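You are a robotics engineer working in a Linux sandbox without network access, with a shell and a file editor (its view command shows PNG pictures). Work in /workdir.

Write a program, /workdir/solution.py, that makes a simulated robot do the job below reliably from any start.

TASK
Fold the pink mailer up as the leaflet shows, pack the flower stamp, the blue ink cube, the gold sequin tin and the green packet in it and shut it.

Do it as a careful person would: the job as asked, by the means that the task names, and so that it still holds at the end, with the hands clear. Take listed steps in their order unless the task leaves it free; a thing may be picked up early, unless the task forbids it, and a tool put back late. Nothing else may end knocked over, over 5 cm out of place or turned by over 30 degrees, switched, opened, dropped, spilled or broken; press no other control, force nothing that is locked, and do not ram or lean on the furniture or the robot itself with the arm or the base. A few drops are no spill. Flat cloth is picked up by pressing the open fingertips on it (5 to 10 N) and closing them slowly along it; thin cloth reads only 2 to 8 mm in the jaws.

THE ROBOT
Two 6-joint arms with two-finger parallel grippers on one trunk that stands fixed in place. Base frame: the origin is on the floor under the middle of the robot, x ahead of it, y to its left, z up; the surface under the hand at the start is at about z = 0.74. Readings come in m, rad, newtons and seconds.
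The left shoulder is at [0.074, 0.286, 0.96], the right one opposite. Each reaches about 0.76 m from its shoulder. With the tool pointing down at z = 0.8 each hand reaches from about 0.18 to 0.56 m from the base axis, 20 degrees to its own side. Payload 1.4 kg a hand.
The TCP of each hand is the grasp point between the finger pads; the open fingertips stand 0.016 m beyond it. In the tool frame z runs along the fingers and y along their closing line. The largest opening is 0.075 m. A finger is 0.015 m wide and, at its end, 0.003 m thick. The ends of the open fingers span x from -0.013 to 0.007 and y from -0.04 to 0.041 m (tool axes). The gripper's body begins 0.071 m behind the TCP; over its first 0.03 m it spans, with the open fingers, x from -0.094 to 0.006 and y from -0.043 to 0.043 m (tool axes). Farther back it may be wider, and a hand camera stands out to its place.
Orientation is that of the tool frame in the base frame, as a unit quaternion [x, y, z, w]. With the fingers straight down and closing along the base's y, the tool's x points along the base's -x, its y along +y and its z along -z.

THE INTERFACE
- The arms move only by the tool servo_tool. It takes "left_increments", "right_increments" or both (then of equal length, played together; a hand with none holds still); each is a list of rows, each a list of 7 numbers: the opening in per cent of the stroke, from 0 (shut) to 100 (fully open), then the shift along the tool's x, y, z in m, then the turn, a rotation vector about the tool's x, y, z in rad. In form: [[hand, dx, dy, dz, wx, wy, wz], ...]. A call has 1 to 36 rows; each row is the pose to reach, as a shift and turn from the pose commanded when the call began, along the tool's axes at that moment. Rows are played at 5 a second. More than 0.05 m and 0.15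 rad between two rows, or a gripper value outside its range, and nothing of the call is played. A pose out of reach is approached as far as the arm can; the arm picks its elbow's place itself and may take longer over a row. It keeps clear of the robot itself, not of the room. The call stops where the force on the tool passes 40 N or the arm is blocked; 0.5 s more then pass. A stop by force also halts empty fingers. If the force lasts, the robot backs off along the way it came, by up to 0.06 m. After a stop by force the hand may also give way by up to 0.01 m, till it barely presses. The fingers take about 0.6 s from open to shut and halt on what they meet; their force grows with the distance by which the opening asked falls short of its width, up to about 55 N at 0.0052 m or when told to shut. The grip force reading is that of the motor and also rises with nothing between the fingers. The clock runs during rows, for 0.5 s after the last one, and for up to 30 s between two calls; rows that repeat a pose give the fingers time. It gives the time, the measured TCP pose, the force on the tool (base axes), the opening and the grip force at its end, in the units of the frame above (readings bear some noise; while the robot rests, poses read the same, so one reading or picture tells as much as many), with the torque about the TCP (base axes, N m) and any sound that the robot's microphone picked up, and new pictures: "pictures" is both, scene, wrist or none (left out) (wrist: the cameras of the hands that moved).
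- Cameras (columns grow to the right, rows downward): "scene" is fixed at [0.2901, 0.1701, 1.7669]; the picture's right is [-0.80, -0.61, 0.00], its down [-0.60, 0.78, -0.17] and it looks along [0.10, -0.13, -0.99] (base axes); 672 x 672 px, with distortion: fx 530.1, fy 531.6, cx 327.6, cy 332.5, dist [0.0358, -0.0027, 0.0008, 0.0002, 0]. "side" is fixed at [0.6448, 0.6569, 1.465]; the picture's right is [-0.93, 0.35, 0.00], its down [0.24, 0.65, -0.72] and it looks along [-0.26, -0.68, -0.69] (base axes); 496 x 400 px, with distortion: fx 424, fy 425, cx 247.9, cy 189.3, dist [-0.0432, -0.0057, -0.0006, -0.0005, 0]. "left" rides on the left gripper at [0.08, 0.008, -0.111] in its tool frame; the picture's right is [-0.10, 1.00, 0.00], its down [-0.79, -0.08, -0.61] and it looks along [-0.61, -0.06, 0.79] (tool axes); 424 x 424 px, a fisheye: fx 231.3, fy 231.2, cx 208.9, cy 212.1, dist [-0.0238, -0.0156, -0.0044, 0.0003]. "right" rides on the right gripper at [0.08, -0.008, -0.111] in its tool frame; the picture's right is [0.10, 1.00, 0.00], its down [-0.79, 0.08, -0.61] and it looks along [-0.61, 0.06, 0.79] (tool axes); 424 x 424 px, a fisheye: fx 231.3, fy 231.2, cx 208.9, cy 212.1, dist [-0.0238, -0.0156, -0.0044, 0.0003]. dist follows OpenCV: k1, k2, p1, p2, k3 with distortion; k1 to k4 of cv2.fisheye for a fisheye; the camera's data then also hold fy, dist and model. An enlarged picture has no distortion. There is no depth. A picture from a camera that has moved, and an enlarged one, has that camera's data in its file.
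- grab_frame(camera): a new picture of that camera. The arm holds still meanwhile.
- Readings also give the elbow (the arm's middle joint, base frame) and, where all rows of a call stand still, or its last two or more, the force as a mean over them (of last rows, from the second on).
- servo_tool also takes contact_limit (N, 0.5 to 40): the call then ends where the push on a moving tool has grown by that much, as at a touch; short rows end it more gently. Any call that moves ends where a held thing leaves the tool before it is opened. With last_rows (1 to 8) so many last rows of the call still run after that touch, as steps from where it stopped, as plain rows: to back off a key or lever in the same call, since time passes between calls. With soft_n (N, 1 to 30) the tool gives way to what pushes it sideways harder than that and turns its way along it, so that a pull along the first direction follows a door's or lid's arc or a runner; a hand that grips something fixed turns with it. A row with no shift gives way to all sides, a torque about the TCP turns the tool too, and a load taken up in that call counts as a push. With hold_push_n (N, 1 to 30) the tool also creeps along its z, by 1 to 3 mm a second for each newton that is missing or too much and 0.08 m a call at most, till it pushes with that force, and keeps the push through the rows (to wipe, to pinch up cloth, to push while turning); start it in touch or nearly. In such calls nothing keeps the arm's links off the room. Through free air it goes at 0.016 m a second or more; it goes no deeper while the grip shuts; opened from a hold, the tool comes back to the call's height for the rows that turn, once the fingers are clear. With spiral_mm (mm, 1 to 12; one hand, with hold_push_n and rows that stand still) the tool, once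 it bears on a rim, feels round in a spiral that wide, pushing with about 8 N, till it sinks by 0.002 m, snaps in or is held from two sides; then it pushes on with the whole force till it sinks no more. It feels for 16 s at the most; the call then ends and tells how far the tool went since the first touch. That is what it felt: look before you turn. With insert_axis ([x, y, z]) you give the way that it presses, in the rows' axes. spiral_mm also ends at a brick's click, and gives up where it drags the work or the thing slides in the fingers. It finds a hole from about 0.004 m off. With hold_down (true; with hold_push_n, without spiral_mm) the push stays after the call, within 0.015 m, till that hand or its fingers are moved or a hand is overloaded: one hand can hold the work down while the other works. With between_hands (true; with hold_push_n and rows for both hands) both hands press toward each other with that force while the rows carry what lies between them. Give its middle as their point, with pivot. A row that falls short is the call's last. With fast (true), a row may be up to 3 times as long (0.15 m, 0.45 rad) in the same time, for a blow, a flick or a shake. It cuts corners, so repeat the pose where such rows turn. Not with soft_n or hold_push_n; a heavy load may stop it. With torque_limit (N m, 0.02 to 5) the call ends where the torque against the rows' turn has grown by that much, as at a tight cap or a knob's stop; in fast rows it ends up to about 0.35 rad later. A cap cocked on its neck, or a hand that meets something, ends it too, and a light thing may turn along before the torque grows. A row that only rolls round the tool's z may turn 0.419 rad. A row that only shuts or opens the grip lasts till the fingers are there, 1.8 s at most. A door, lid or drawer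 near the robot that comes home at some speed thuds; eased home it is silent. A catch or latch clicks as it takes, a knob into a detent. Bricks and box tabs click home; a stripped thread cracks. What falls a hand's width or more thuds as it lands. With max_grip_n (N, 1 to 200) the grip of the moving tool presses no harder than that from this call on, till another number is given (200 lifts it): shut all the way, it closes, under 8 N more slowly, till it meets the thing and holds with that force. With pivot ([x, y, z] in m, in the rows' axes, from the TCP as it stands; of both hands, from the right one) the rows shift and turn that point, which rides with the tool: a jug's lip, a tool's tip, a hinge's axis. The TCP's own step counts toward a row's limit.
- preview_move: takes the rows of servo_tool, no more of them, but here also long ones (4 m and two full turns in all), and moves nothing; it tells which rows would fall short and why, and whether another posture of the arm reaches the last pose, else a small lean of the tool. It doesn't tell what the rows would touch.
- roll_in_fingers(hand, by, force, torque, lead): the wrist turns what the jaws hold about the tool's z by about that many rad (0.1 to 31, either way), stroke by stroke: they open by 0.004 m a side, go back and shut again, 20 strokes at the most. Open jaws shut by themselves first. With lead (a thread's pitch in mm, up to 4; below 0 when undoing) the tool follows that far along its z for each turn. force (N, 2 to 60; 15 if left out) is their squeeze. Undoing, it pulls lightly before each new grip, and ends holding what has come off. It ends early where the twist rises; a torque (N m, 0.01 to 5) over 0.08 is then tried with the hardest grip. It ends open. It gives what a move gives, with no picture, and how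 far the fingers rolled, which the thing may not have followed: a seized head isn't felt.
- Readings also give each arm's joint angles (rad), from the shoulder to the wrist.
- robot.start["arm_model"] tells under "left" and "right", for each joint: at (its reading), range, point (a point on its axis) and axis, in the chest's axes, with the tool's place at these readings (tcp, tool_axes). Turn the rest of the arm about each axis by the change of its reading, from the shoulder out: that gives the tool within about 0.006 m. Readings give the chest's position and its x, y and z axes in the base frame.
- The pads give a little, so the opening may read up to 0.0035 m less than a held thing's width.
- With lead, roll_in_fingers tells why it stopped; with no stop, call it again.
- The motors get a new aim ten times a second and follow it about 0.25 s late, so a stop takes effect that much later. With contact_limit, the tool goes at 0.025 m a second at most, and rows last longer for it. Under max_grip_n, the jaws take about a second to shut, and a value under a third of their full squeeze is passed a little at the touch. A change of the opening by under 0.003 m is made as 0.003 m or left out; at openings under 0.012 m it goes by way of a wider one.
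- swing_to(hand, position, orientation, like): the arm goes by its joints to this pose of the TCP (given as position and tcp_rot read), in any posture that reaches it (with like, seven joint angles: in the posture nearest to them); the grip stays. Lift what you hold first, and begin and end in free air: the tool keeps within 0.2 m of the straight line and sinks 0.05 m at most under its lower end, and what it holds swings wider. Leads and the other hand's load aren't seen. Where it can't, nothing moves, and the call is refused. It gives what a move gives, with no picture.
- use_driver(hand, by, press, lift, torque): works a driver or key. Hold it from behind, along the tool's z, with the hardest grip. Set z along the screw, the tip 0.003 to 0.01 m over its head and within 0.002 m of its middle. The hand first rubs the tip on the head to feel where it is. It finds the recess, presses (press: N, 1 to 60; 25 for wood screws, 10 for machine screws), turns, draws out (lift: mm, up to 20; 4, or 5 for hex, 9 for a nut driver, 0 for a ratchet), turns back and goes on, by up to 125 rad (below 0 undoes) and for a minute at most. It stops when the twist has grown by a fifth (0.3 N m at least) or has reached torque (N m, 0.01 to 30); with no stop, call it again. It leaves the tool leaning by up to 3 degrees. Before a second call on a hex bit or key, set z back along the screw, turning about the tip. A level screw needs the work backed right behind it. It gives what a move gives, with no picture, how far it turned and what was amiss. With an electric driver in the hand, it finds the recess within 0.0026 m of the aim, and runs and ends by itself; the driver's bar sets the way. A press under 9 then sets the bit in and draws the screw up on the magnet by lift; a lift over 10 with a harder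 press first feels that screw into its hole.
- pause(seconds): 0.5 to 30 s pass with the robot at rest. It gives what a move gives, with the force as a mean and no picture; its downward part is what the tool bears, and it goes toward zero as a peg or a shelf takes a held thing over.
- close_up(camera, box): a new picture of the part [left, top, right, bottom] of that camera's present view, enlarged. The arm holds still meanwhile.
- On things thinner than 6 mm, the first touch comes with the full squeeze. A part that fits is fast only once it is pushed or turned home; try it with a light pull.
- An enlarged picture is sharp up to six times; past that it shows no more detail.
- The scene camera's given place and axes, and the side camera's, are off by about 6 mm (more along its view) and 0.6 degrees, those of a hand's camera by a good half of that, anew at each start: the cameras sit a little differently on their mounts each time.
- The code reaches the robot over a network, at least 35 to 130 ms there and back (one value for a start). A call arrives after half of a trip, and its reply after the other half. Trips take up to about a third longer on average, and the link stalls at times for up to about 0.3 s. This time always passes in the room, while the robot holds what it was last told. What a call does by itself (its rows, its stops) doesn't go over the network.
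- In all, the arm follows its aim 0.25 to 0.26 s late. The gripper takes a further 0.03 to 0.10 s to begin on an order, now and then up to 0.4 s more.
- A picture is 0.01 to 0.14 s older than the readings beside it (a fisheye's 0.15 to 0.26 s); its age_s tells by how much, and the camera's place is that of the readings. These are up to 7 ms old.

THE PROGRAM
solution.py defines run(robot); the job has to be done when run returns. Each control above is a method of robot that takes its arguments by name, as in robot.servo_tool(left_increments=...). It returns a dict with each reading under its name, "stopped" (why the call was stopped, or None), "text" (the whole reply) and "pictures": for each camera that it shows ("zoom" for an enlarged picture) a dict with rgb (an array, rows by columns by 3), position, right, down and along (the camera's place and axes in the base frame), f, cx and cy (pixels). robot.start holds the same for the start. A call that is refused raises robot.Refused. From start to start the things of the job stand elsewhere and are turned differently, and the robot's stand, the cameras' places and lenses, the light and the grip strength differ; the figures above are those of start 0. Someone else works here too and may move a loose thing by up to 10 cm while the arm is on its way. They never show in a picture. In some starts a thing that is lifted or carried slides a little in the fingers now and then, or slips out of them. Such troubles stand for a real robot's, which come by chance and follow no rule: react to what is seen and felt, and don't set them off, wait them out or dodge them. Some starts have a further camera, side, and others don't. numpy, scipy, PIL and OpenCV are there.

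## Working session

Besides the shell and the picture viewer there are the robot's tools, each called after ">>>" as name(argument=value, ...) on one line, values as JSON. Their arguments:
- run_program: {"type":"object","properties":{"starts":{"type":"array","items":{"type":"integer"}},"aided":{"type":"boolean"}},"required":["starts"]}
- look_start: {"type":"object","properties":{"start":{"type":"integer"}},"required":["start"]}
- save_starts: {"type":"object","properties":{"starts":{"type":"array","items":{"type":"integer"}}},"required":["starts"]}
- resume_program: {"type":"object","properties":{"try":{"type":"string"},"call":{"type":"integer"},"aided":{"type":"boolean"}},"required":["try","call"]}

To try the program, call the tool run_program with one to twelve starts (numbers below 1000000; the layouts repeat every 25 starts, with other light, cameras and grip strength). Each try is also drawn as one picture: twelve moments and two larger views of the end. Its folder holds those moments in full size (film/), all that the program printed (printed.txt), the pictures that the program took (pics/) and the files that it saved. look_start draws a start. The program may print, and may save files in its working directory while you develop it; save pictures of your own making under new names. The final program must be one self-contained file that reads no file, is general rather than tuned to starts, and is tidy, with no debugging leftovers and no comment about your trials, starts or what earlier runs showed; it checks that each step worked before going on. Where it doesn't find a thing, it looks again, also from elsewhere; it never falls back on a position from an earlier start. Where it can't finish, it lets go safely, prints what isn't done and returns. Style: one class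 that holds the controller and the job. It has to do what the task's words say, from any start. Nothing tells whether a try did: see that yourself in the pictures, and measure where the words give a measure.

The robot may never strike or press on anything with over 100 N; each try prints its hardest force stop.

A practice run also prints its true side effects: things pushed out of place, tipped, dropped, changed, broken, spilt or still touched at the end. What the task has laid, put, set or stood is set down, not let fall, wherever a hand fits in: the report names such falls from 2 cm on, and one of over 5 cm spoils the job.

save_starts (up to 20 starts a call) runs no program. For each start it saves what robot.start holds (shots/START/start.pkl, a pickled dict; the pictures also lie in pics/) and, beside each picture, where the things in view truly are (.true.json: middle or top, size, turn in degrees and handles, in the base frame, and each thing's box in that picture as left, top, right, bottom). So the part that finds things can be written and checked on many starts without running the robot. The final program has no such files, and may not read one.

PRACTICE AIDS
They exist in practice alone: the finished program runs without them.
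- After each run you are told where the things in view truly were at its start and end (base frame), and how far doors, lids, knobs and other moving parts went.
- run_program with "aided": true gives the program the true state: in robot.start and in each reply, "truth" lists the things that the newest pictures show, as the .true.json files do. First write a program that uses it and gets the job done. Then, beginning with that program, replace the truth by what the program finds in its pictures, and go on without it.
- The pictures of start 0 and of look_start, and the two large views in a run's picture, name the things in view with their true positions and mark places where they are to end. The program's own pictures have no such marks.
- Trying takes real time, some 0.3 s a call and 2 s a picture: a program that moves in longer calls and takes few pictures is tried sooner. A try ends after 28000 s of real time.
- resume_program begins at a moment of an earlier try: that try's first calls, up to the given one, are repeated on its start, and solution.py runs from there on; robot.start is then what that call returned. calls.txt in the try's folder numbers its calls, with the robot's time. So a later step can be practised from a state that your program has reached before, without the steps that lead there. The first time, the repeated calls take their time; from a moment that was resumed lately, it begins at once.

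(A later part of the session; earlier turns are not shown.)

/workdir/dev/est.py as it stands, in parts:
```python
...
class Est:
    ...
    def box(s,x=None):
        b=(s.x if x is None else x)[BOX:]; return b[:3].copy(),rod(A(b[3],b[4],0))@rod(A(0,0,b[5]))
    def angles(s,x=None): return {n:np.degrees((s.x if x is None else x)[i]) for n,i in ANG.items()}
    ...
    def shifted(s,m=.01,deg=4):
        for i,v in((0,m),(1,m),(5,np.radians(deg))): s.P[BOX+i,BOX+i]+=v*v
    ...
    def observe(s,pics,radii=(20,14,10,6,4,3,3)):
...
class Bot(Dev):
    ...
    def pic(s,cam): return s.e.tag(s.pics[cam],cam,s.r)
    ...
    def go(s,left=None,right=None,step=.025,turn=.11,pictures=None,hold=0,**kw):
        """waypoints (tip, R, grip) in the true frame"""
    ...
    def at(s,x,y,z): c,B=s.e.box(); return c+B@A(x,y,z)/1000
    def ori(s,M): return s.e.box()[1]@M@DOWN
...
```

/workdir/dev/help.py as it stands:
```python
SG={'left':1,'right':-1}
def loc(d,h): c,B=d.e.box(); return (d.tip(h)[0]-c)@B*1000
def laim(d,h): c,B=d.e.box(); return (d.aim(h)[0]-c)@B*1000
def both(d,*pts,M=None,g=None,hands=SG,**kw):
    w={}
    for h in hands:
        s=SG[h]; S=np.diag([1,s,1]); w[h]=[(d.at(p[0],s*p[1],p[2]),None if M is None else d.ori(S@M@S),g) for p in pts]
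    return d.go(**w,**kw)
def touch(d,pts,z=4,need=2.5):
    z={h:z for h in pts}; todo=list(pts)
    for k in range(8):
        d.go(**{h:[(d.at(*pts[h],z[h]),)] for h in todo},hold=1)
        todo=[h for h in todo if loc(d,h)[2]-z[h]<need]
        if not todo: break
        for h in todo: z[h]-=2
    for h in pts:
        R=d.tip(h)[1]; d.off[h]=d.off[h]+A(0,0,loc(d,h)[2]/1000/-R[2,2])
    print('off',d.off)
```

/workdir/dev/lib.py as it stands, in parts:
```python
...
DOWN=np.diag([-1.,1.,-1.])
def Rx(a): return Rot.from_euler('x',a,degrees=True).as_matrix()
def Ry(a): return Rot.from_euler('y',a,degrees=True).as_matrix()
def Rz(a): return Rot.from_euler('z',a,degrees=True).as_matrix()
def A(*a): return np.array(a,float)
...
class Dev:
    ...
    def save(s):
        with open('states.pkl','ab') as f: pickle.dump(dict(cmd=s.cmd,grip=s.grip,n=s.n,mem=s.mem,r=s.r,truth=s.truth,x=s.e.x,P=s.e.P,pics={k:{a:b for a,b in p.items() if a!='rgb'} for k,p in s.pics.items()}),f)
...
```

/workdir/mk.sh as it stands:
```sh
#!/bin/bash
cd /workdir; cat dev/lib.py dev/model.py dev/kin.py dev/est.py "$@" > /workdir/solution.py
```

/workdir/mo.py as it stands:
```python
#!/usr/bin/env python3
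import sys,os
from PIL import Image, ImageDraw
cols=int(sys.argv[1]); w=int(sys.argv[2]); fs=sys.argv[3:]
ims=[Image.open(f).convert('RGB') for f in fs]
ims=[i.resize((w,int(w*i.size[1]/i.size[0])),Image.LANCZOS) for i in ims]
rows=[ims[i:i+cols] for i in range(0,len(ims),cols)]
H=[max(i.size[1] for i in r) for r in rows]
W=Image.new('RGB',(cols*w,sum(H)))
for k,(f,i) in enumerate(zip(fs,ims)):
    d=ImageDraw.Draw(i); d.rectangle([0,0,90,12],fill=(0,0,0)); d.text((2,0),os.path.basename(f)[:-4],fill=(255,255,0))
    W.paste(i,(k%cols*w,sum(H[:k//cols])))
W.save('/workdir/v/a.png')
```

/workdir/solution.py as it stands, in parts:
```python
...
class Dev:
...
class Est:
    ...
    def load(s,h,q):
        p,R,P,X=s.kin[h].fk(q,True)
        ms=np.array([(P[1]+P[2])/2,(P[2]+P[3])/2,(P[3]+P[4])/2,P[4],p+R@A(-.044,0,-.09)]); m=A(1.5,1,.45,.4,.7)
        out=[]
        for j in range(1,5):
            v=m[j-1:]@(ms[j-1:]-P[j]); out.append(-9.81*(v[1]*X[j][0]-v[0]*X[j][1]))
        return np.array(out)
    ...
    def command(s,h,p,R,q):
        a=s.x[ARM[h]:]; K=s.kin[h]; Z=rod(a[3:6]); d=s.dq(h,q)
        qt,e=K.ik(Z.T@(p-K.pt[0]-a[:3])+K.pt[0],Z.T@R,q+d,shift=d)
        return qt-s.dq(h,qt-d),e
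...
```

View /workdir/v/a.png

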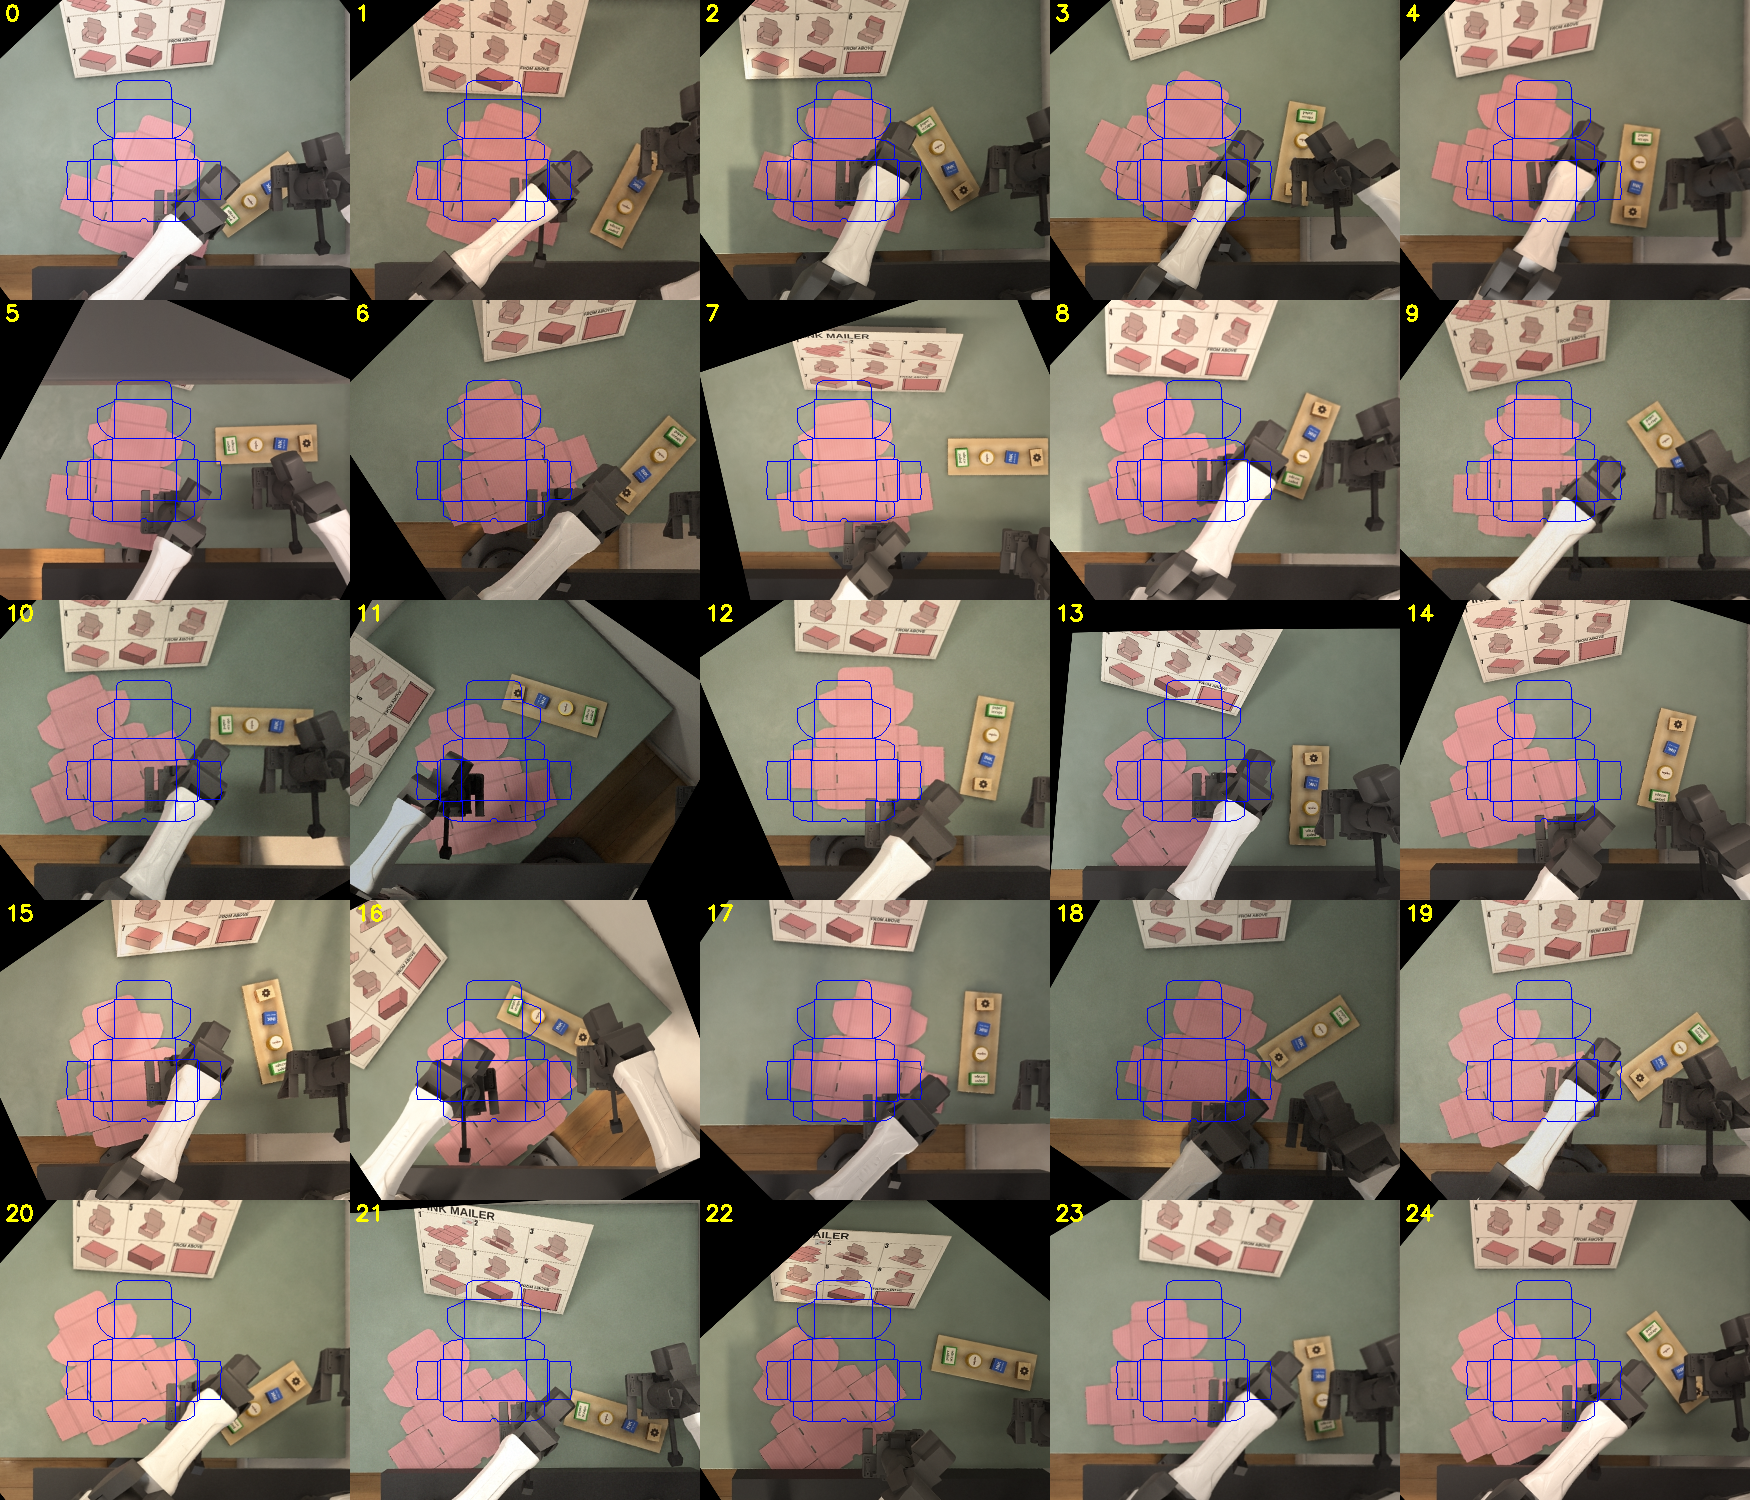

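```bash
cd /workdir; cat > dev/e10.py <<'E'
def drag(d,x,y,hd,pts={'left':(0,110),'right':(0,-110)},depth=4,**kw):
    c0,B0=d.e.box(); h0=np.degrees(np.arctan2(B0[1,0],B0[0,0]))
    M={'left':Rx(-5),'right':Rx(20)@Ry(-12)}
    def pose(h,t,z):
        c=c0+(A(x,y,c0[2])-c0)*t; B=Rz(h0+(hd-h0)*t); return (c+B@A(*pts[h],z)/1000,B@M[h]@DOWN,0)
    d.go(**{h:[pose(h,0,40),pose(h,0,10)] for h in pts})
    d.go(**{h:[pose(h,0,3-depth)] for h in pts},step=.005,hold=1)
    d.go(**{h:[pose(h,t,3-depth) for t in np.linspace(0,1,12)[1:]] for h in pts},step=.012,hold=2,pictures='scene',**kw); d.angles()
    d.go(**{h:[pose(h,1,50)] for h in pts},pictures='scene'); d.angles()
    c,B=d.box(); d.e.x[BOX:BOX+2]=c[:2]; d.e.x[BOX+5]=np.arctan2(B[1,0],B[0,0])
def run(robot):
    d=Bot(robot,('017_start12',6))
    drag(d,.40,.12,20)
    drag(d,.38,.10,0,depth=2)
    drag(d,.39,.12,0,depth=0,hold_push_n=3)
    print(d.last['text'])
    d.save()
E
./mk.sh dev/help.py dev/e10.py
```

```text
(no output)
```

>>> resume_program(try="017_start12", call=6, aided=true)

```text
start 12: the program ran to its end; ended at 35 s after 12 calls; force stops 0; side effects: none; picture: runs/022_start12/film.png
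truly, at the start (base frame, m): pink mailer middle [0.445, 0.045, 0.741], turned -89.0 degrees; flower stamp middle [0.395, -0.292, 0.757], turned -95.0 degrees; pink mailer inside top [0.449, 0.045, 0.743], turned -89.0 degrees; blue ink cube middle [0.467, -0.305, 0.757], turned -109.0 degrees; gold sequin tin middle [0.54, -0.319, 0.757], turned -101.0 degrees; green packet middle [0.611, -0.332, 0.757], turned -97.0 degrees; pink mailer front wall middle [0.353, 0.043, 0.741], turned to 0.0 degrees (shut 90.0, open 0.0); pink mailer right front ear middle [0.357, -0.08, 0.741], turned to -0.0 degrees (shut 90.0, open 0.0); pink mailer left front ear middle [0.351, 0.165, 0.741], turned to -0.0 degrees (shut 90.0, open 0.0); pink mailer right outer wall middle [0.449, -0.085, 0.741], turned to 0.0 degrees (shut 90.0, open 0.0); pink mailer left outer wall middle [0.442, 0.175, 0.741], turned to 0.0 degrees (shut 90.0, open 0.0); swap goods board middle [0.503, -0.312, 0.744], turned -101.0 degrees; pink mailer right inner wall middle [0.45, -0.154, 0.741], turned to 0.0 degrees (shut 90.0, open 0.0); pink mailer right wall top middle [0.449, -0.12, 0.741], turned to 0.0 degrees (shut 90.0, open 0.0); pink mailer left wall top middle [0.441, 0.21, 0.741], turned to 0.0 degrees (shut 90.0, open 0.0); pink mailer left inner wall middle [0.441, 0.244, 0.741], turned to 0.0 degrees (shut 90.0, open 0.0)
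truly, at the end (base frame, m): pink mailer middle [0.396, 0.117, 0.741], turned -84.0 degrees; flower stamp middle [0.395, -0.292, 0.757], turned -95.0 degrees; pink mailer inside top [0.4, 0.117, 0.743], turned -84.0 degrees; blue ink cube middle [0.467, -0.305, 0.757], turned -109.0 degrees; gold sequin tin middle [0.54, -0.319, 0.757], turned -101.0 degrees; green packet middle [0.611, -0.332, 0.757], turned -97.0 degrees; pink mailer right outer wall middle [0.41, -0.012, 0.742], turned to 0.0 degrees (shut 90.0, open 0.0); pink mailer left outer wall middle [0.382, 0.246, 0.741], turned to -0.0 degrees (shut 90.0, open 0.0); pink mailer right wall top middle [0.414, -0.047, 0.742], turned to 0.1 degrees (shut 90.0, open 0.0); pink mailer left wall top middle [0.378, 0.281, 0.742], turned to 0.1 degrees (shut 90.0, open 0.0); pink mailer right front ear middle [0.318, -0.015, 0.742], turned to 0.0 degrees (shut 90.0, open 0.0); pink mailer right inner wall middle [0.417, -0.081, 0.742], turned to 0.1 degrees (shut 90.0, open 0.0); pink mailer left inner wall middle [0.374, 0.315, 0.742], turned to 0.0 degrees (shut 90.0, open 0.0); pink mailer left back ear middle [0.474, 0.249, 0.742], turned to 0.1 degrees (shut 90.0, open 0.0); pink mailer left front ear middle [0.291, 0.229, 0.742], turned to 0.0 degrees (shut 90.0, open 0.0); pink mailer right back ear middle [0.5, 0.005, 0.742], turned to 0.1 degrees (shut 90.0, open 0.0)
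truly, parts that move: pink mailer front wall turns from 90 (shut) to 0 (open) degrees: 0 at the start, 0 to 0 on the way, 0 at the end; pink mailer right front ear turns from 90 (shut) to 0 (open) degrees: -0 at the start, -0 to -0 on the way, 0 at the end; pink mailer left front ear turns from 90 (shut) to 0 (open) degrees: -0 at the start, -0 to -0 on the way, 0 at the end; pink mailer right outer wall turns from 90 (shut) to 0 (open) degrees: 0 at the start, 0 to 0 on the way, 0 at the end; pink mailer left outer wall turns from 90 (shut) to 0 (open) degrees: 0 at the start, 0 to 0 on the way, -0 at the end; pink mailer right inner wall turns from 90 (shut) to 0 (open) degrees: 0 at the start, 0 to 0.1 on the way, 0.1 at the end; pink mailer right wall top turns from 90 (shut) to 0 (open) degrees: 0 at the start, 0 to 0.1 on the way, 0.1 at the end; pink mailer left wall top turns from 90 (shut) to 0 (open) degrees: 0 at the start, 0 to 0.1 on the way, 0.1 at the end
.5 l tip=[ -1.1 108.8   9.8] err=[-1.1 -1.2 -0.2] rot=0.2 F=[ 1.3 -0.5  0.2] gap=0.0
#11 t=22.5 r tip=[  -1.8 -110.3   10.2] err=[-1.8 -0.3  0.2] rot=0.2 F=[-1.6 -0.1  0.7] gap=0.0
#12 t=23.7 l tip=[ -1.  109.8   2.4] err=[-1.  -0.2  1.4] rot=0.3 F=[-1.   0.   2.9] gap=0.0
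#12 t=23.7 r tip=[  -1.  -109.1    3.5] err=[-1.   0.9  2.5] rot=0.4 F=[-0.5 -0.7  4.5] gap=0.0
#13 t=26.9 l tip=[ -2.7 110.2   2.5] err=[-2.2  2.3  1.5] rot=0.8 F=[-0.3  1.7  4.3] gap=0.0
#13 t=26.9 r tip=[ -53.8 -101.6    4.7] err=[11.   1.   3.7] rot=1.9 F=[ 1.5 -1.8  2.7] gap=0.0
   ang:  | [0.399, 0.106, 0.741] 11.0 0
#14 t=27.9 l tip=[ -1.6 111.1  48.9] err=[-1.1  3.2 -1.1] rot=0.5 F=[-0.2 -0.  -1.4] gap=0.0
#14 t=27.9 r tip=[ -66.  -103.8   48.7] err=[-1.2 -1.3 -1.3] rot=0.3 F=[-0.3 -0.4 -0.4] gap=0.0
   ang:  | [0.399, 0.106, 0.741] 11.0 0
#15 t=29.3 l tip=[ -1.9 109.   10.5] err=[-1.9 -1.   0.5] rot=0.4 F=[-0.1  0.6 -0.3] gap=0.0
#15 t=29.3 r tip=[   0.4 -111.3   10.5] err=[ 0.4 -1.3  0.5] rot=0.6 F=[0.3 0.5 0.7] gap=0.0
#16 t=30.5 l tip=[ -1.5 109.7   3.1] err=[-1.5 -0.3  0.1] rot=0.4 F=[-0.5  0.2 -0.2] gap=0.0
#16 t=30.5 r tip=[  -0.6 -111.3    4.8] err=[-0.6 -1.3  1.8] rot=0.6 F=[0.1 0.1 1. ] gap=0.0
#17 t=33.7 l tip=[  8.6 122.2   2.4] err=[-6.2 -1.2 -0.6] rot=1.2 F=[-0.3  0.1  3.2] gap=0.0
#17 t=33.7 r tip=[-16.4 -92.4   4.5] err=[10.8  0.1  1.5] rot=2.2 F=[ 1.9 -1.3  3.8] gap=0.0
   ang:  | [0.396, 0.117, 0.741] 6.0 0
#18 t=34.6 l tip=[ 13.2 122.3  45.8] err=[-1.6 -1.2 -4.2] rot=0.4 F=[ 0.  -0.9 -1.7] gap=0.0
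#18 t=34.6 r tip=[-26.2 -92.6  45. ] err=[ 1.  -0.1 -5. ] rot=0.6 F=[ 0.5 -0.2 -0.9] gap=0.0
   ang:  | [0.396, 0.117, 0.741] 6.0 0
t: 34.6
left_position: [0.3888, 0.2284, 0.8006]
left_tcp_rot: [-0.017, 1.0, -0.022, 0.009]
left_contact_force: [0.2, -0.9, -1.7]
left_torque: [-0.04, 0.01, 0.01]
left_finger_gap: 0.0
left_grasp_force: 44.9
left_joint angles: [0.168, 0.574, 0.0, 1.827, 0.714, 1.531, 0.204]
left_elbow: [0.2209, 0.273, 1.1819]
right_position: [0.3887, 0.0038, 0.8006]
right_tcp_rot: [-0.004, 0.979, 0.174, 0.102]
right_contact_force: [0.5, -0.1, -0.9]
right_torque: [0.0, -0.05, 0.01]
right_finger_gap: 0.0
right_grasp_force: 43.3
right_joint angles: [0.628, 0.654, 0.0, 1.737, 0.377, 1.41, 0.649]
right_elbow: [0.206, -0.194, 1.1691]
left joints allow a turn about the tool's z of: [2.269, -1.92]
right joints allow a turn about the tool's z of: [1.396, -2.793]
chest position: [0.0001, 0.0001, 0.9601]
chest axes: [[1.0, 0.0, 0.0], [0.0, 1.0, 0.0], [0.0, 0.0, 1.0]]
```

```bash
cd /workdir; head -22 runs/022_start12/printed.txt | cut -c1-140
```

```text
#7 t=15.4 l tip=[ -0.1 110.   10.3] err=[-0.1  0.   0.3] rot=0.2 F=[-0.9 -0.2  0. ] gap=0.0
#7 t=15.4 r tip=[  -0.6 -109.8    9.9] err=[-0.6  0.2 -0.1] rot=0.4 F=[-0.5  0.3  0.7] gap=0.0
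#8 t=16.8 l tip=[ -0.1 109.9   1.9] err=[-0.1 -0.1  2.9] rot=0.1 F=[0.2 0.5 5. ] gap=0.0
#8 t=16.8 r tip=[  -1.1 -109.1    2.9] err=[-1.1  0.9  3.9] rot=0.5 F=[-1.6 -2.3  7.2] gap=0.0
#9 t=20.0 l tip=[-68.2 172.7   2.1] err=[11.  -7.2  3.1] rot=2.5 F=[ 2.8 -1.6  7.4] gap=0.0
#9 t=20.0 r tip=[ -4.6 -32.4   3.5] err=[ 3.3 -4.2  4.5] rot=1.1 F=[ 0.5 -4.4  8. ] gap=0.0
   ang:  | [0.413, 0.106, 0.741] 17.0 0
#10 t=21.3 l tip=[-79.9 179.5  48.6] err=[-0.7 -0.4 -1.4] rot=0.5 F=[ 0.4 -0.8 -0.9] gap=0.0
#10 t=21.3 r tip=[ -9.  -28.7  48.1] err=[-1.1 -0.5 -1.9] rot=0.6 F=[-0.7 -0.7 -0.9] gap=0.0
   ang:  | [0.412, 0.107, 0.742] 17.0 0
#11 t=22.5 l tip=[ -1.1 108.8   9.8] err=[-1.1 -1.2 -0.2] rot=0.2 F=[ 1.3 -0.5  0.2] gap=0.0
#11 t=22.5 r tip=[  -1.8 -110.3   10.2] err=[-1.8 -0.3  0.2] rot=0.2 F=[-1.6 -0.1  0.7] gap=0.0
#12 t=23.7 l tip=[ -1.  109.8   2.4] err=[-1.  -0.2  1.4] rot=0.3 F=[-1.   0.   2.9] gap=0.0
#12 t=23.7 r tip=[  -1.  -109.1    3.5] err=[-1.   0.9  2.5] rot=0.4 F=[-0.5 -0.7  4.5] gap=0.0
#13 t=26.9 l tip=[ -2.7 110.2   2.5] err=[-2.2  2.3  1.5] rot=0.8 F=[-0.3  1.7  4.3] gap=0.0
#13 t=26.9 r tip=[ -53.8 -101.6    4.7] err=[11.   1.   3.7] rot=1.9 F=[ 1.5 -1.8  2.7] gap=0.0
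   ang:  | [0.399, 0.106, 0.741] 11.0 0
#14 t=27.9 l tip=[ -1.6 111.1  48.9] err=[-1.1  3.2 -1.1] rot=0.5 F=[-0.2 -0.  -1.4] gap=0.0
#14 t=27.9 r tip=[ -66.  -103.8   48.7] err=[-1.2 -1.3 -1.3] rot=0.3 F=[-0.3 -0.4 -0.4] gap=0.0
   ang:  | [0.399, 0.106, 0.741] 11.0 0
#15 t=29.3 l tip=[ -1.9 109.   10.5] err=[-1.9 -1.   0.5] rot=0.4 F=[-0.1  0.6 -0.3] gap=0.0
#15 t=29.3 r tip=[   0.4 -111.3   10.5] err=[ 0.4 -1.3  0.5] rot=0.6 F=[0.3 0.5 0.7] gap=0.0
```

```bash
cd /workdir; cat >> dev/help.py <<'E'
def look(d,cams=('left','right','scene'),radii=(14,10,6,4,3,3),sh=.003):
    if sh: d.e.shifted(sh,sh*300)
    info=d.e.observe([d.pic(c) for c in cams],radii); c,B=d.e.box(); print('   look',info,np.round(c,4),round(np.degrees(np.arctan2(B[1,0],B[0,0])),2))
def one(d,h,*pts,M=None,g=None,**kw):
    return d.go(**{h:[(d.at(*p),None if M is None else d.ori(M),g) for p in pts]},**kw)
def two(d,L,R,ML=None,MR=None,g=None,**kw):
    return d.go(**{h:[(d.at(*p),None if M is None else d.ori(M),g) for p in pts] for h,pts,M in(('left',L,ML),('right',R,MR))},**kw)
E
cat > dev/e11.py <<'E'
def run(robot):
    d=Bot(robot,('022_start12',18)); O='back lid tuck wingL wingR'
    for h,s in SG.items(): d.off[h]=A(.006,s*.0375,.016)
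    X=192; M=Rx(-11)@Ry(-24)
    both(d,(X,143,50),M=M,g=100,hold=1,pictures='both'); look(d,sh=.01)
    both(d,(X,143.5,10),hold=1,pictures='wrist'); look(d,SG,(4,3,3),0)
    both(d,(X,143,-3),step=.004,hold=1)
    def arc(a,k=16,dn=0): a=np.radians(a); return (X,87.4+53*np.cos(a)-k,53*np.sin(a)-dn)
    both(d,(X,124.5,-3),step=.005,hold=1)
    both(d,(X,124.5,3),step=.001,pictures='wrist'); d.angles(O)
    for a in(10,25,40,55,65):
        both(d,arc(a),step=.004,pictures='wrist'); d.angles(O)
    both(d,arc(65,0,-20),pictures='both'); d.angles(O)
    d.save()
E
./mk.sh dev/help.py dev/e11.py
```

```text
(no output)
```

>>> resume_program(try="022_start12", call=18, aided=true)

```text
start 12: the program crashed; ended at 35 s after 0 calls; force stops 0; side effects: none; picture: runs/023_start12/film.png
truly, at the start (base frame, m): pink mailer middle [0.445, 0.045, 0.741], turned -89.0 degrees; flower stamp middle [0.395, -0.292, 0.757], turned -95.0 degrees; pink mailer inside top [0.449, 0.045, 0.743], turned -89.0 degrees; blue ink cube middle [0.467, -0.305, 0.757], turned -109.0 degrees; gold sequin tin middle [0.54, -0.319, 0.757], turned -101.0 degrees; green packet middle [0.611, -0.332, 0.757], turned -97.0 degrees; pink mailer front wall middle [0.353, 0.043, 0.741], turned to 0.0 degrees (shut 90.0, open 0.0); pink mailer right front ear middle [0.357, -0.08, 0.741], turned to -0.0 degrees (shut 90.0, open 0.0); pink mailer left front ear middle [0.351, 0.165, 0.741], turned to -0.0 degrees (shut 90.0, open 0.0); pink mailer right outer wall middle [0.449, -0.085, 0.741], turned to 0.0 degrees (shut 90.0, open 0.0); pink mailer left outer wall middle [0.442, 0.175, 0.741], turned to 0.0 degrees (shut 90.0, open 0.0); swap goods board middle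 [0.503, -0.312, 0.744], turned -101.0 degrees; pink mailer right inner wall middle [0.45, -0.154, 0.741], turned to 0.0 degrees (shut 90.0, open 0.0); pink mailer right wall top middle [0.449, -0.12, 0.741], turned to 0.0 degrees (shut 90.0, open 0.0); pink mailer left wall top middle [0.441, 0.21, 0.741], turned to 0.0 degrees (shut 90.0, open 0.0); pink mailer left inner wall middle [0.441, 0.244, 0.741], turned to 0.0 degrees (shut 90.0, open 0.0)
truly, at the end (base frame, m): pink mailer middle [0.396, 0.117, 0.741], turned -84.0 degrees; flower stamp middle [0.395, -0.292, 0.757], turned -95.0 degrees; pink mailer inside top [0.4, 0.117, 0.743], turned -84.0 degrees; blue ink cube middle [0.467, -0.305, 0.757], turned -109.0 degrees; gold sequin tin middle [0.54, -0.319, 0.757], turned -101.0 degrees; green packet middle [0.611, -0.332, 0.757], turned -97.0 degrees; pink mailer right outer wall middle [0.41, -0.012, 0.742], turned to 0.0 degrees (shut 90.0, open 0.0); pink mailer left outer wall middle [0.382, 0.246, 0.741], turned to -0.0 degrees (shut 90.0, open 0.0); pink mailer right wall top middle [0.414, -0.047, 0.742], turned to 0.1 degrees (shut 90.0, open 0.0); pink mailer left wall top middle [0.378, 0.281, 0.742], turned to 0.1 degrees (shut 90.0, open 0.0); pink mailer right front ear middle [0.318, -0.015, 0.742], turned to 0.0 degrees (shut 90.0, open 0.0); pink mailer right inner wall middle [0.417, -0.081, 0.742], turned to 0.1 degrees (shut 90.0, open 0.0); pink mailer left inner wall middle [0.374, 0.315, 0.742], turned to 0.0 degrees (shut 90.0, open 0.0); pink mailer left back ear middle [0.474, 0.249, 0.742], turned to 0.1 degrees (shut 90.0, open 0.0); pink mailer left front ear middle [0.291, 0.229, 0.742], turned to 0.0 degrees (shut 90.0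, open 0.0); pink mailer right back ear middle [0.5, 0.005, 0.742], turned to 0.1 degrees (shut 90.0, open 0.0)
truly, parts that move: pink mailer front wall turns from 90 (shut) to 0 (open) degrees: 0 at the start, 0 to 0 on the way, 0 at the end; pink mailer right front ear turns from 90 (shut) to 0 (open) degrees: -0 at the start, -0 to -0 on the way, 0 at the end; pink mailer left front ear turns from 90 (shut) to 0 (open) degrees: -0 at the start, -0 to -0 on the way, 0 at the end; pink mailer right outer wall turns from 90 (shut) to 0 (open) degrees: 0 at the start, 0 to 0 on the way, 0 at the end; pink mailer left outer wall turns from 90 (shut) to 0 (open) degrees: 0 at the start, 0 to 0 on the way, -0 at the end; pink mailer right inner wall turns from 90 (shut) to 0 (open) degrees: 0 at the start, 0 to 0.1 on the way, 0.1 at the end; pink mailer right wall top turns from 90 (shut) to 0 (open) degrees: 0 at the start, 0 to 0.1 on the way, 0.1 at the end; pink mailer left wall top turns from 90 (shut) to 0 (open) degrees: 0 at the start, 0 to 0.1 on the way, 0.1 at the end
Traceback (most recent call last):
  File "solution.py", line 404, in run
    both(d,(X,143,50),M=M,g=100,hold=1,pictures='both'); look(d,sh=.01)
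    ~~~~^^^^^^^^^^^^^^^^^^^^^^^^^^^^^^^^^^^^^^^^^^^^^^^
  File "solution.py", line 382, in both
    return d.go(**w,**kw)
           ~~~~^^^^^^^^^^
  File "solution.py", line 349, in go
    if e>.002: raise RuntimeError(f'{h} unreachable {p} {e} {q}')
               ^^^^^^^^^^^^^^^^^^^^^^^^^^^^^^^^^^^^^^^^^^^^^^^^^^
RuntimeError: right unreachable [ 0.5777 -0.0073  0.7884] 0.03835437427310446 [0.5201 1.5379 0.3608 1.2342 1.5347 0.4303]
```

```bash
cd /workdir; cat >> dev/help.py <<'E'
def reach(d,h,pts,M,margin=.015):
    K=d.e.kin[h]; q=d.q[h]
    for p in pts:
        R=d.ori(M); P=d.at(*p)-R@d.off[h]; u=(P-K.pt[0])*A(1,1,0); q,e=d.e.command(h,P+margin*u/np.linalg.norm(u),R,q)
        if e>.001: return False
    return True
def first(d,h,pts,Ms):
    for k,M in enumerate(Ms):
        if reach(d,h,pts,M): print('   posture',h,k); return M
    raise RuntimeError('no posture '+h)
E
cat > dev/dry.py <<'E'
"""dry run: IK only"""
import sys,io,os
os.chdir('/tmp')
src=open('/workdir/solution.py').read(); exec(src)
class Fake:
    start={}
    def __getattr__(s,n): return lambda **k: dict(stopped=None,text='',pictures={'zoom':None})
def _move(s,left=None,right=None,**k):
    for h,w in(('left',left),('right',right)):
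        if w:
            p,R,g=w[-1]; s.cmd[h]=(p,R); s.r[h+'_position']=p; s.r[h+'_tcp_rot']=Rot.from_matrix(R).as_quat(); s.r[h+'_joint angles']=np.insert(s.q[h],2,0)
    s.n+=1; s.last=dict(stopped=None,text=''); return s.last
_init=Dev.__init__
def init(s,robot,state=None):
    with open(f'/workdir/runs/{state[0]}/states.pkl','rb') as f: robot.start=pickle.load(f)['r']
    _init(s,robot,state)
Dev.__init__=init; Dev.move=_move; Dev.save=lambda s:None; Dev.angles=lambda *a,**k:None; Dev.zoom=lambda *a,**k:None
look=lambda *a,**k:None
Bot.tell=lambda s,h: print(s.n,h,np.round(laim(s,h)),np.round(s.q[h],2)) if len(sys.argv)>1 else None
run(Fake()); print('dry ok')
E
cat > dev/e11.py <<'E'
def run(robot):
    d=Bot(robot,('022_start12',18)); O='back lid tuck wingL wingR'
    for h,s in SG.items(): d.off[h]=A(.006,s*.0375,.016)
    X=188
    M={h:first(d,h,[(X,s*143,-3),(X,s*94,48)],[Rx(-11*s)@Ry(-p) for p in range(0,50,4)]) for h,s in SG.items()}
    two(d,[(X,143,50)],[(X,-143,50)],M['left'],M['right'],g=100,hold=1,pictures='both'); look(d,sh=.01)
    both(d,(X,143.5,10),hold=1,pictures='wrist'); look(d,SG,(4,3,3),0)
    both(d,(X,143,-3),step=.004,hold=1)
    def arc(a,k=16,dn=0): a=np.radians(a); return (X,87.4+53*np.cos(a)-k,53*np.sin(a)-dn)
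    both(d,(X,124.5,-3),step=.005,hold=1)
    both(d,(X,124.5,3),step=.001,pictures='wrist'); d.angles(O)
    for a in(10,25,40,55,65):
        both(d,arc(a),step=.004,pictures='wrist'); d.angles(O)
    both(d,arc(65,0,-20),pictures='both'); d.angles(O)
    d.save()
E
./mk.sh dev/help.py dev/e11.py; python3 dev/dry.py v
```

```text
   posture left 3
   posture right 11
19 left [188. 143.  50.] [0.06 1.04 0.92 0.93 1.47 0.23]
19 right [ 188. -143.   50.] [0.57 1.02 1.13 0.22 1.74 0.42]
20 left [188. 144.  10.] [0.06 1.09 0.98 0.81 1.47 0.23]
20 right [ 188. -144.   10.] [0.57 1.09 1.16 0.12 1.74 0.42]
21 left [188. 143.  -3.] [0.06 1.11 1.   0.78 1.47 0.23]
21 right [ 188. -143.   -3.] [0.57 1.12 1.16 0.09 1.74 0.42]
22 left [188. 124.  -3.] [0.09 1.13 0.97 0.79 1.48 0.27]
22 right [ 188. -125.   -3.] [0.6  1.16 1.08 0.14 1.76 0.44]
23 left [188. 125.   3.] [0.09 1.12 0.96 0.8  1.48 0.27]
23 right [ 188. -125.    3.] [0.6  1.15 1.08 0.15 1.76 0.44]
24 left [188. 124.   9.] [0.1  1.11 0.95 0.82 1.48 0.27]
24 right [ 188. -124.    9.] [0.6  1.14 1.07 0.17 1.76 0.44]
25 left [188. 119.  22.] [0.1  1.1  0.93 0.86 1.48 0.28]
25 right [ 188. -119.   22.] [0.61 1.12 1.04 0.21 1.77 0.45]
26 left [188. 112.  34.] [0.12 1.09 0.89 0.9  1.49 0.29]
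26 right [ 188. -112.   34.] [0.62 1.12 1.   0.26 1.78 0.46]
27 left [188. 102.  43.] [0.14 1.09 0.85 0.94 1.49 0.31]
27 right [ 188. -102.   43.] [0.63 1.13 0.93 0.31 1.79 0.47]
28 left [188.  94.  48.] [0.15 1.1  0.81 0.96 1.49 0.32]
28 right [188. -94.  48.] [0.65 1.15 0.88 0.35 1.8  0.48]
29 left [188. 110.  68.] [0.12 1.06 0.8  1.01 1.49 0.29]
29 right [ 188. -110.   68.] [0.62 1.08 0.94 0.36 1.78 0.46]
dry ok
```

>>> resume_program(try="022_start12", call=18, aided=true)

```text
start 12: the program ran to its end; ended at 51 s after 11 calls; force stops 0; side effects: none; picture: runs/024_start12/film.png
truly, at the start (base frame, m): pink mailer middle [0.445, 0.045, 0.741], turned -89.0 degrees; flower stamp middle [0.395, -0.292, 0.757], turned -95.0 degrees; pink mailer inside top [0.449, 0.045, 0.743], turned -89.0 degrees; blue ink cube middle [0.467, -0.305, 0.757], turned -109.0 degrees; gold sequin tin middle [0.54, -0.319, 0.757], turned -101.0 degrees; green packet middle [0.611, -0.332, 0.757], turned -97.0 degrees; pink mailer front wall middle [0.353, 0.043, 0.741], turned to 0.0 degrees (shut 90.0, open 0.0); pink mailer right front ear middle [0.357, -0.08, 0.741], turned to -0.0 degrees (shut 90.0, open 0.0); pink mailer left front ear middle [0.351, 0.165, 0.741], turned to -0.0 degrees (shut 90.0, open 0.0); pink mailer right outer wall middle [0.449, -0.085, 0.741], turned to 0.0 degrees (shut 90.0, open 0.0); pink mailer left outer wall middle [0.442, 0.175, 0.741], turned to 0.0 degrees (shut 90.0, open 0.0); swap goods board middle [0.503, -0.312, 0.744], turned -101.0 degrees; pink mailer right inner wall middle [0.45, -0.154, 0.741], turned to 0.0 degrees (shut 90.0, open 0.0); pink mailer right wall top middle [0.449, -0.12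, 0.741], turned to 0.0 degrees (shut 90.0, open 0.0); pink mailer left wall top middle [0.441, 0.21, 0.741], turned to 0.0 degrees (shut 90.0, open 0.0); pink mailer left inner wall middle [0.441, 0.244, 0.741], turned to 0.0 degrees (shut 90.0, open 0.0)
truly, at the end (base frame, m): pink mailer middle [0.393, 0.118, 0.742], turned -83.0 degrees; flower stamp middle [0.395, -0.292, 0.757], turned -95.0 degrees; pink mailer inside top [0.397, 0.119, 0.743], turned -83.0 degrees; blue ink cube middle [0.467, -0.305, 0.757], turned -109.0 degrees; gold sequin tin middle [0.54, -0.319, 0.757], turned -101.0 degrees; green packet middle [0.611, -0.332, 0.757], turned -97.0 degrees; pink mailer right lid wing middle [0.59, 0.031, 0.744], turned to 5.4 degrees (shut 90.0, open 0.0); pink mailer left lid wing middle [0.564, 0.25, 0.746], turned to 9.9 degrees (shut 90.0, open 0.0); pink mailer lid middle [0.576, 0.14, 0.742], turned to 0.0 degrees (shut 90.0, open 0.0); pink mailer right back ear middle [0.498, 0.008, 0.742], turned to 0.1 degrees (shut 90.0, open 0.0); pink mailer tuck flap middle [0.663, 0.151, 0.742], turned to 0.0 degrees (shut 90.0, open 0.0); pink mailer left back ear middle [0.469, 0.251, 0.742], turned to 1.3 degrees (shut 90.0, open 0.0); pink mailer back wall middle [0.485, 0.129, 0.742], turned to -0.0 degrees (shut 90.0, open 0.0); pink mailer right outer wall middle [0.408, -0.011, 0.742], turned to 0.1 degrees (shut 90.0, open 0.0); pink mailer left outer wall middle [0.377, 0.247, 0.742], turned to 0.1 degrees (shut 90.0, open 0.0); pink mailer right wall top middle [0.412, -0.045, 0.742], turned to 0.1 degrees (shut 90.0, open 0.0)
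truly, parts that move: pink mailer front wall turns from 90 (shut) to 0 (open) degrees: 0 at the start, 0 to 0 on the way, 0 at the end; pink mailer right front ear turns from 90 (shut) to 0 (open) degrees: -0 at the start, -0 to -0 on the way, 0 at the end; pink mailer left front ear turns from 90 (shut) to 0 (open) degrees: -0 at the start, -0 to -0 on the way, 0 at the end; pink mailer right outer wall turns from 90 (shut) to 0 (open) degrees: 0 at the start, 0 to 0.2 on the way, 0.1 at the end; pink mailer left outer wall turns from 90 (shut) to 0 (open) degrees: 0 at the start, 0 to 0.1 on the way, 0.1 at the end; pink mailer right inner wall turns from 90 (shut) to 0 (open) degrees: 0 at the start, 0 to 0.1 on the way, 0.1 at the end; pink mailer right wall top turns from 90 (shut) to 0 (open) degrees: 0 at the start, 0 to 0.1 on the way, 0.1 at the end; pink mailer left wall top turns from 90 (shut) to 0 (open) degrees: 0 at the start, 0 to 0.1 on the way, 0.1 at the end
gap=75.0
#20 t=38.7 r tip=[ 185.8 -143.4    5.5] err=[-2.2  0.1 -4.5] rot=0.1 F=[-0.5 -0.4  0.1] gap=74.5
   look [(184, 157), (148, 136)] [0.3966 0.1175 0.74  ] 5.88
#21 t=40.4 l tip=[186.1 144.1  -0.9] err=[-1.9  1.1  2.1] rot=0.5 F=[ 0.2 -0.2  7.5] gap=75.0
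#21 t=40.4 r tip=[ 187.9 -142.4   -1. ] err=[-0.1  0.7  2. ] rot=0.4 F=[-5.4 -2.   5.9] gap=74.5
#22 t=41.9 l tip=[185.7 140.   -1.1] err=[-2.3 15.5  1.9] rot=3.8 F=[-2.   5.1  7.4] gap=75.0
#22 t=41.9 r tip=[ 189.  -132.7   -1.2] err=[ 1.  -8.2  1.8] rot=2.5 F=[-2.5 -3.1  4.8] gap=74.8
#23 t=43.9 l tip=[187.8 138.9   1.6] err=[-0.2 14.4 -1.4] rot=3.6 F=[-0.9  4.  -0.4] gap=75.0
#23 t=43.9 r tip=[ 189.  -133.     0.7] err=[ 1.  -8.5 -2.3] rot=2.5 F=[-0.6 -3.1  1.4] gap=74.8
   ang: back=-0.0 lid=0.0 tuck=-0.0 wingL=1.0 wingR=0.0 | [0.396, 0.119, 0.742] 7.0 0
#24 t=44.9 l tip=[187.6 137.1   5.3] err=[-0.4 13.5 -3.9] rot=3.5 F=[-1.   4.   0.5] gap=75.0
#24 t=44.9 r tip=[ 187.2 -135.     3.1] err=[ -0.8 -11.4  -6.1] rot=2.9 F=[ 1.  -2.1 -1.4] gap=74.8
   ang: back=0.0 lid=0.0 tuck=-0.0 wingL=1.4 wingR=0.1 | [0.395, 0.118, 0.743] 6.0 1
#25 t=46.3 l tip=[187.5 133.8  17.4] err=[-0.5 14.4 -5. ] rot=3.6 F=[ 4.   4.1 -1.5] gap=75.0
#25 t=46.3 r tip=[ 185.  -136.7   14.9] err=[ -3.  -17.3  -7.5] rot=4.2 F=[ 0.6 -4.5 -1.5] gap=75.0
   ang: back=0.0 lid=0.0 tuck=-0.0 wingL=1.5 wingR=0.1 | [0.395, 0.116, 0.747] 6.0 2
#26 t=47.7 l tip=[185.9 132.8  30.1] err=[-2.  20.8 -4. ] rot=4.9 F=[-1.6  6.2  0.5] gap=75.0
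#26 t=47.7 r tip=[ 184.9 -135.9   27.9] err=[ -3.  -23.9  -6.2] rot=5.8 F=[ 2.4 -5.3 -0.5] gap=75.0
   ang: back=0.1 lid=0.0 tuck=-0.0 wingL=1.5 wingR=0.5 | [0.395, 0.115, 0.753] 6.0 5
#27 t=49.2 l tip=[186.2 130.5  38.8] err=[-1.8 28.7 -4.6] rot=6.8 F=[-0.7  8.5 -0.8] gap=75.0
#27 t=49.2 r tip=[ 184.8 -135.8   37.5] err=[ -3.2 -34.   -5.9] rot=7.9 F=[ -3.3 -10.1  -0.2] gap=75.0
   ang: back=0.2 lid=0.0 tuck=-0.0 wingL=1.7 wingR=1.5 | [0.396, 0.114, 0.756] 6.0 7
#28 t=50.4 l tip=[184.1 107.6  44.9] err=[-3.9 13.8 -3.1] rot=3.5 F=[-3.8  1.2  0.3] gap=75.0
#28 t=50.4 r tip=[ 183.5 -108.9   43.1] err=[ -4.5 -15.1  -4.9] rot=4.2 F=[-2.8  0.5 -0.4] gap=74.5
   ang: back=-0.0 lid=0.0 tuck=0.0 wingL=9.9 wingR=5.4 | [0.393, 0.118, 0.742] 7.0 0
#29 t=51.4 l tip=[186.8 109.1  63.9] err=[-1.2 -0.7 -4.1] rot=0.3 F=[ 0.3  0.1 -0.2] gap=75.0
#29 t=51.4 r tip=[ 187.3 -109.3   65.2] err=[-0.7  0.5 -2.8] rot=0.3 F=[ 3.4  1.9 -0.5] gap=74.5
   ang: back=-0.0 lid=0.0 tuck=0.0 wingL=9.9 wingR=5.4 | [0.393, 0.118, 0.742] 7.0 0
```

```bash
cd /workdir; head -8 runs/024_start12/printed.txt | cut -c1-140; ls runs/024_start12/pics | grep png | tr '\n' ' '; P=runs/024_start12/pics; python3 mo.py 3 420 $(ls $P/*left.png | sed -n '2p;5p;7p') $(ls $P/*right.png | sed -n '2p;5p;7p')
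```

```text
   posture left 3
   posture right 11
#19 t=37.3 l tip=[187.1 143.8  47.7] err=[-0.9  0.8 -2.3] rot=0.6 F=[-0.4  1.1  0.1] gap=75.0
#19 t=37.3 r tip=[ 184.8 -142.4   45.6] err=[-3.2  0.6 -4.4] rot=0.1 F=[-0.4 -0.4 -0.3] gap=74.5
   look [(199, 187), (158, 157), (486, 257)] [0.3966 0.1175 0.74  ] 5.89
#20 t=38.7 l tip=[185.3 145.1   9.1] err=[-2.7  1.6 -0.9] rot=0.4 F=[-0.4  0.4  0.5] gap=75.0
#20 t=38.7 r tip=[ 185.8 -143.4    5.5] err=[-2.2  0.1 -4.5] rot=0.1 F=[-0.5 -0.4  0.1] gap=74.5
   look [(184, 157), (148, 136)] [0.3966 0.1175 0.74  ] 5.88
027_scene.png 028_left.png 028_right.png 028_scene.png 029_left.png 029_right.png 032_left.png 032_right.png 034_left.png 034_right.png 035_left.png 035_right.png 036_left.png 036_right.png 037_left.png 037_right.png 039_left.png 039_right.png 040_left.png 040_right.png 040_scene.png 
```

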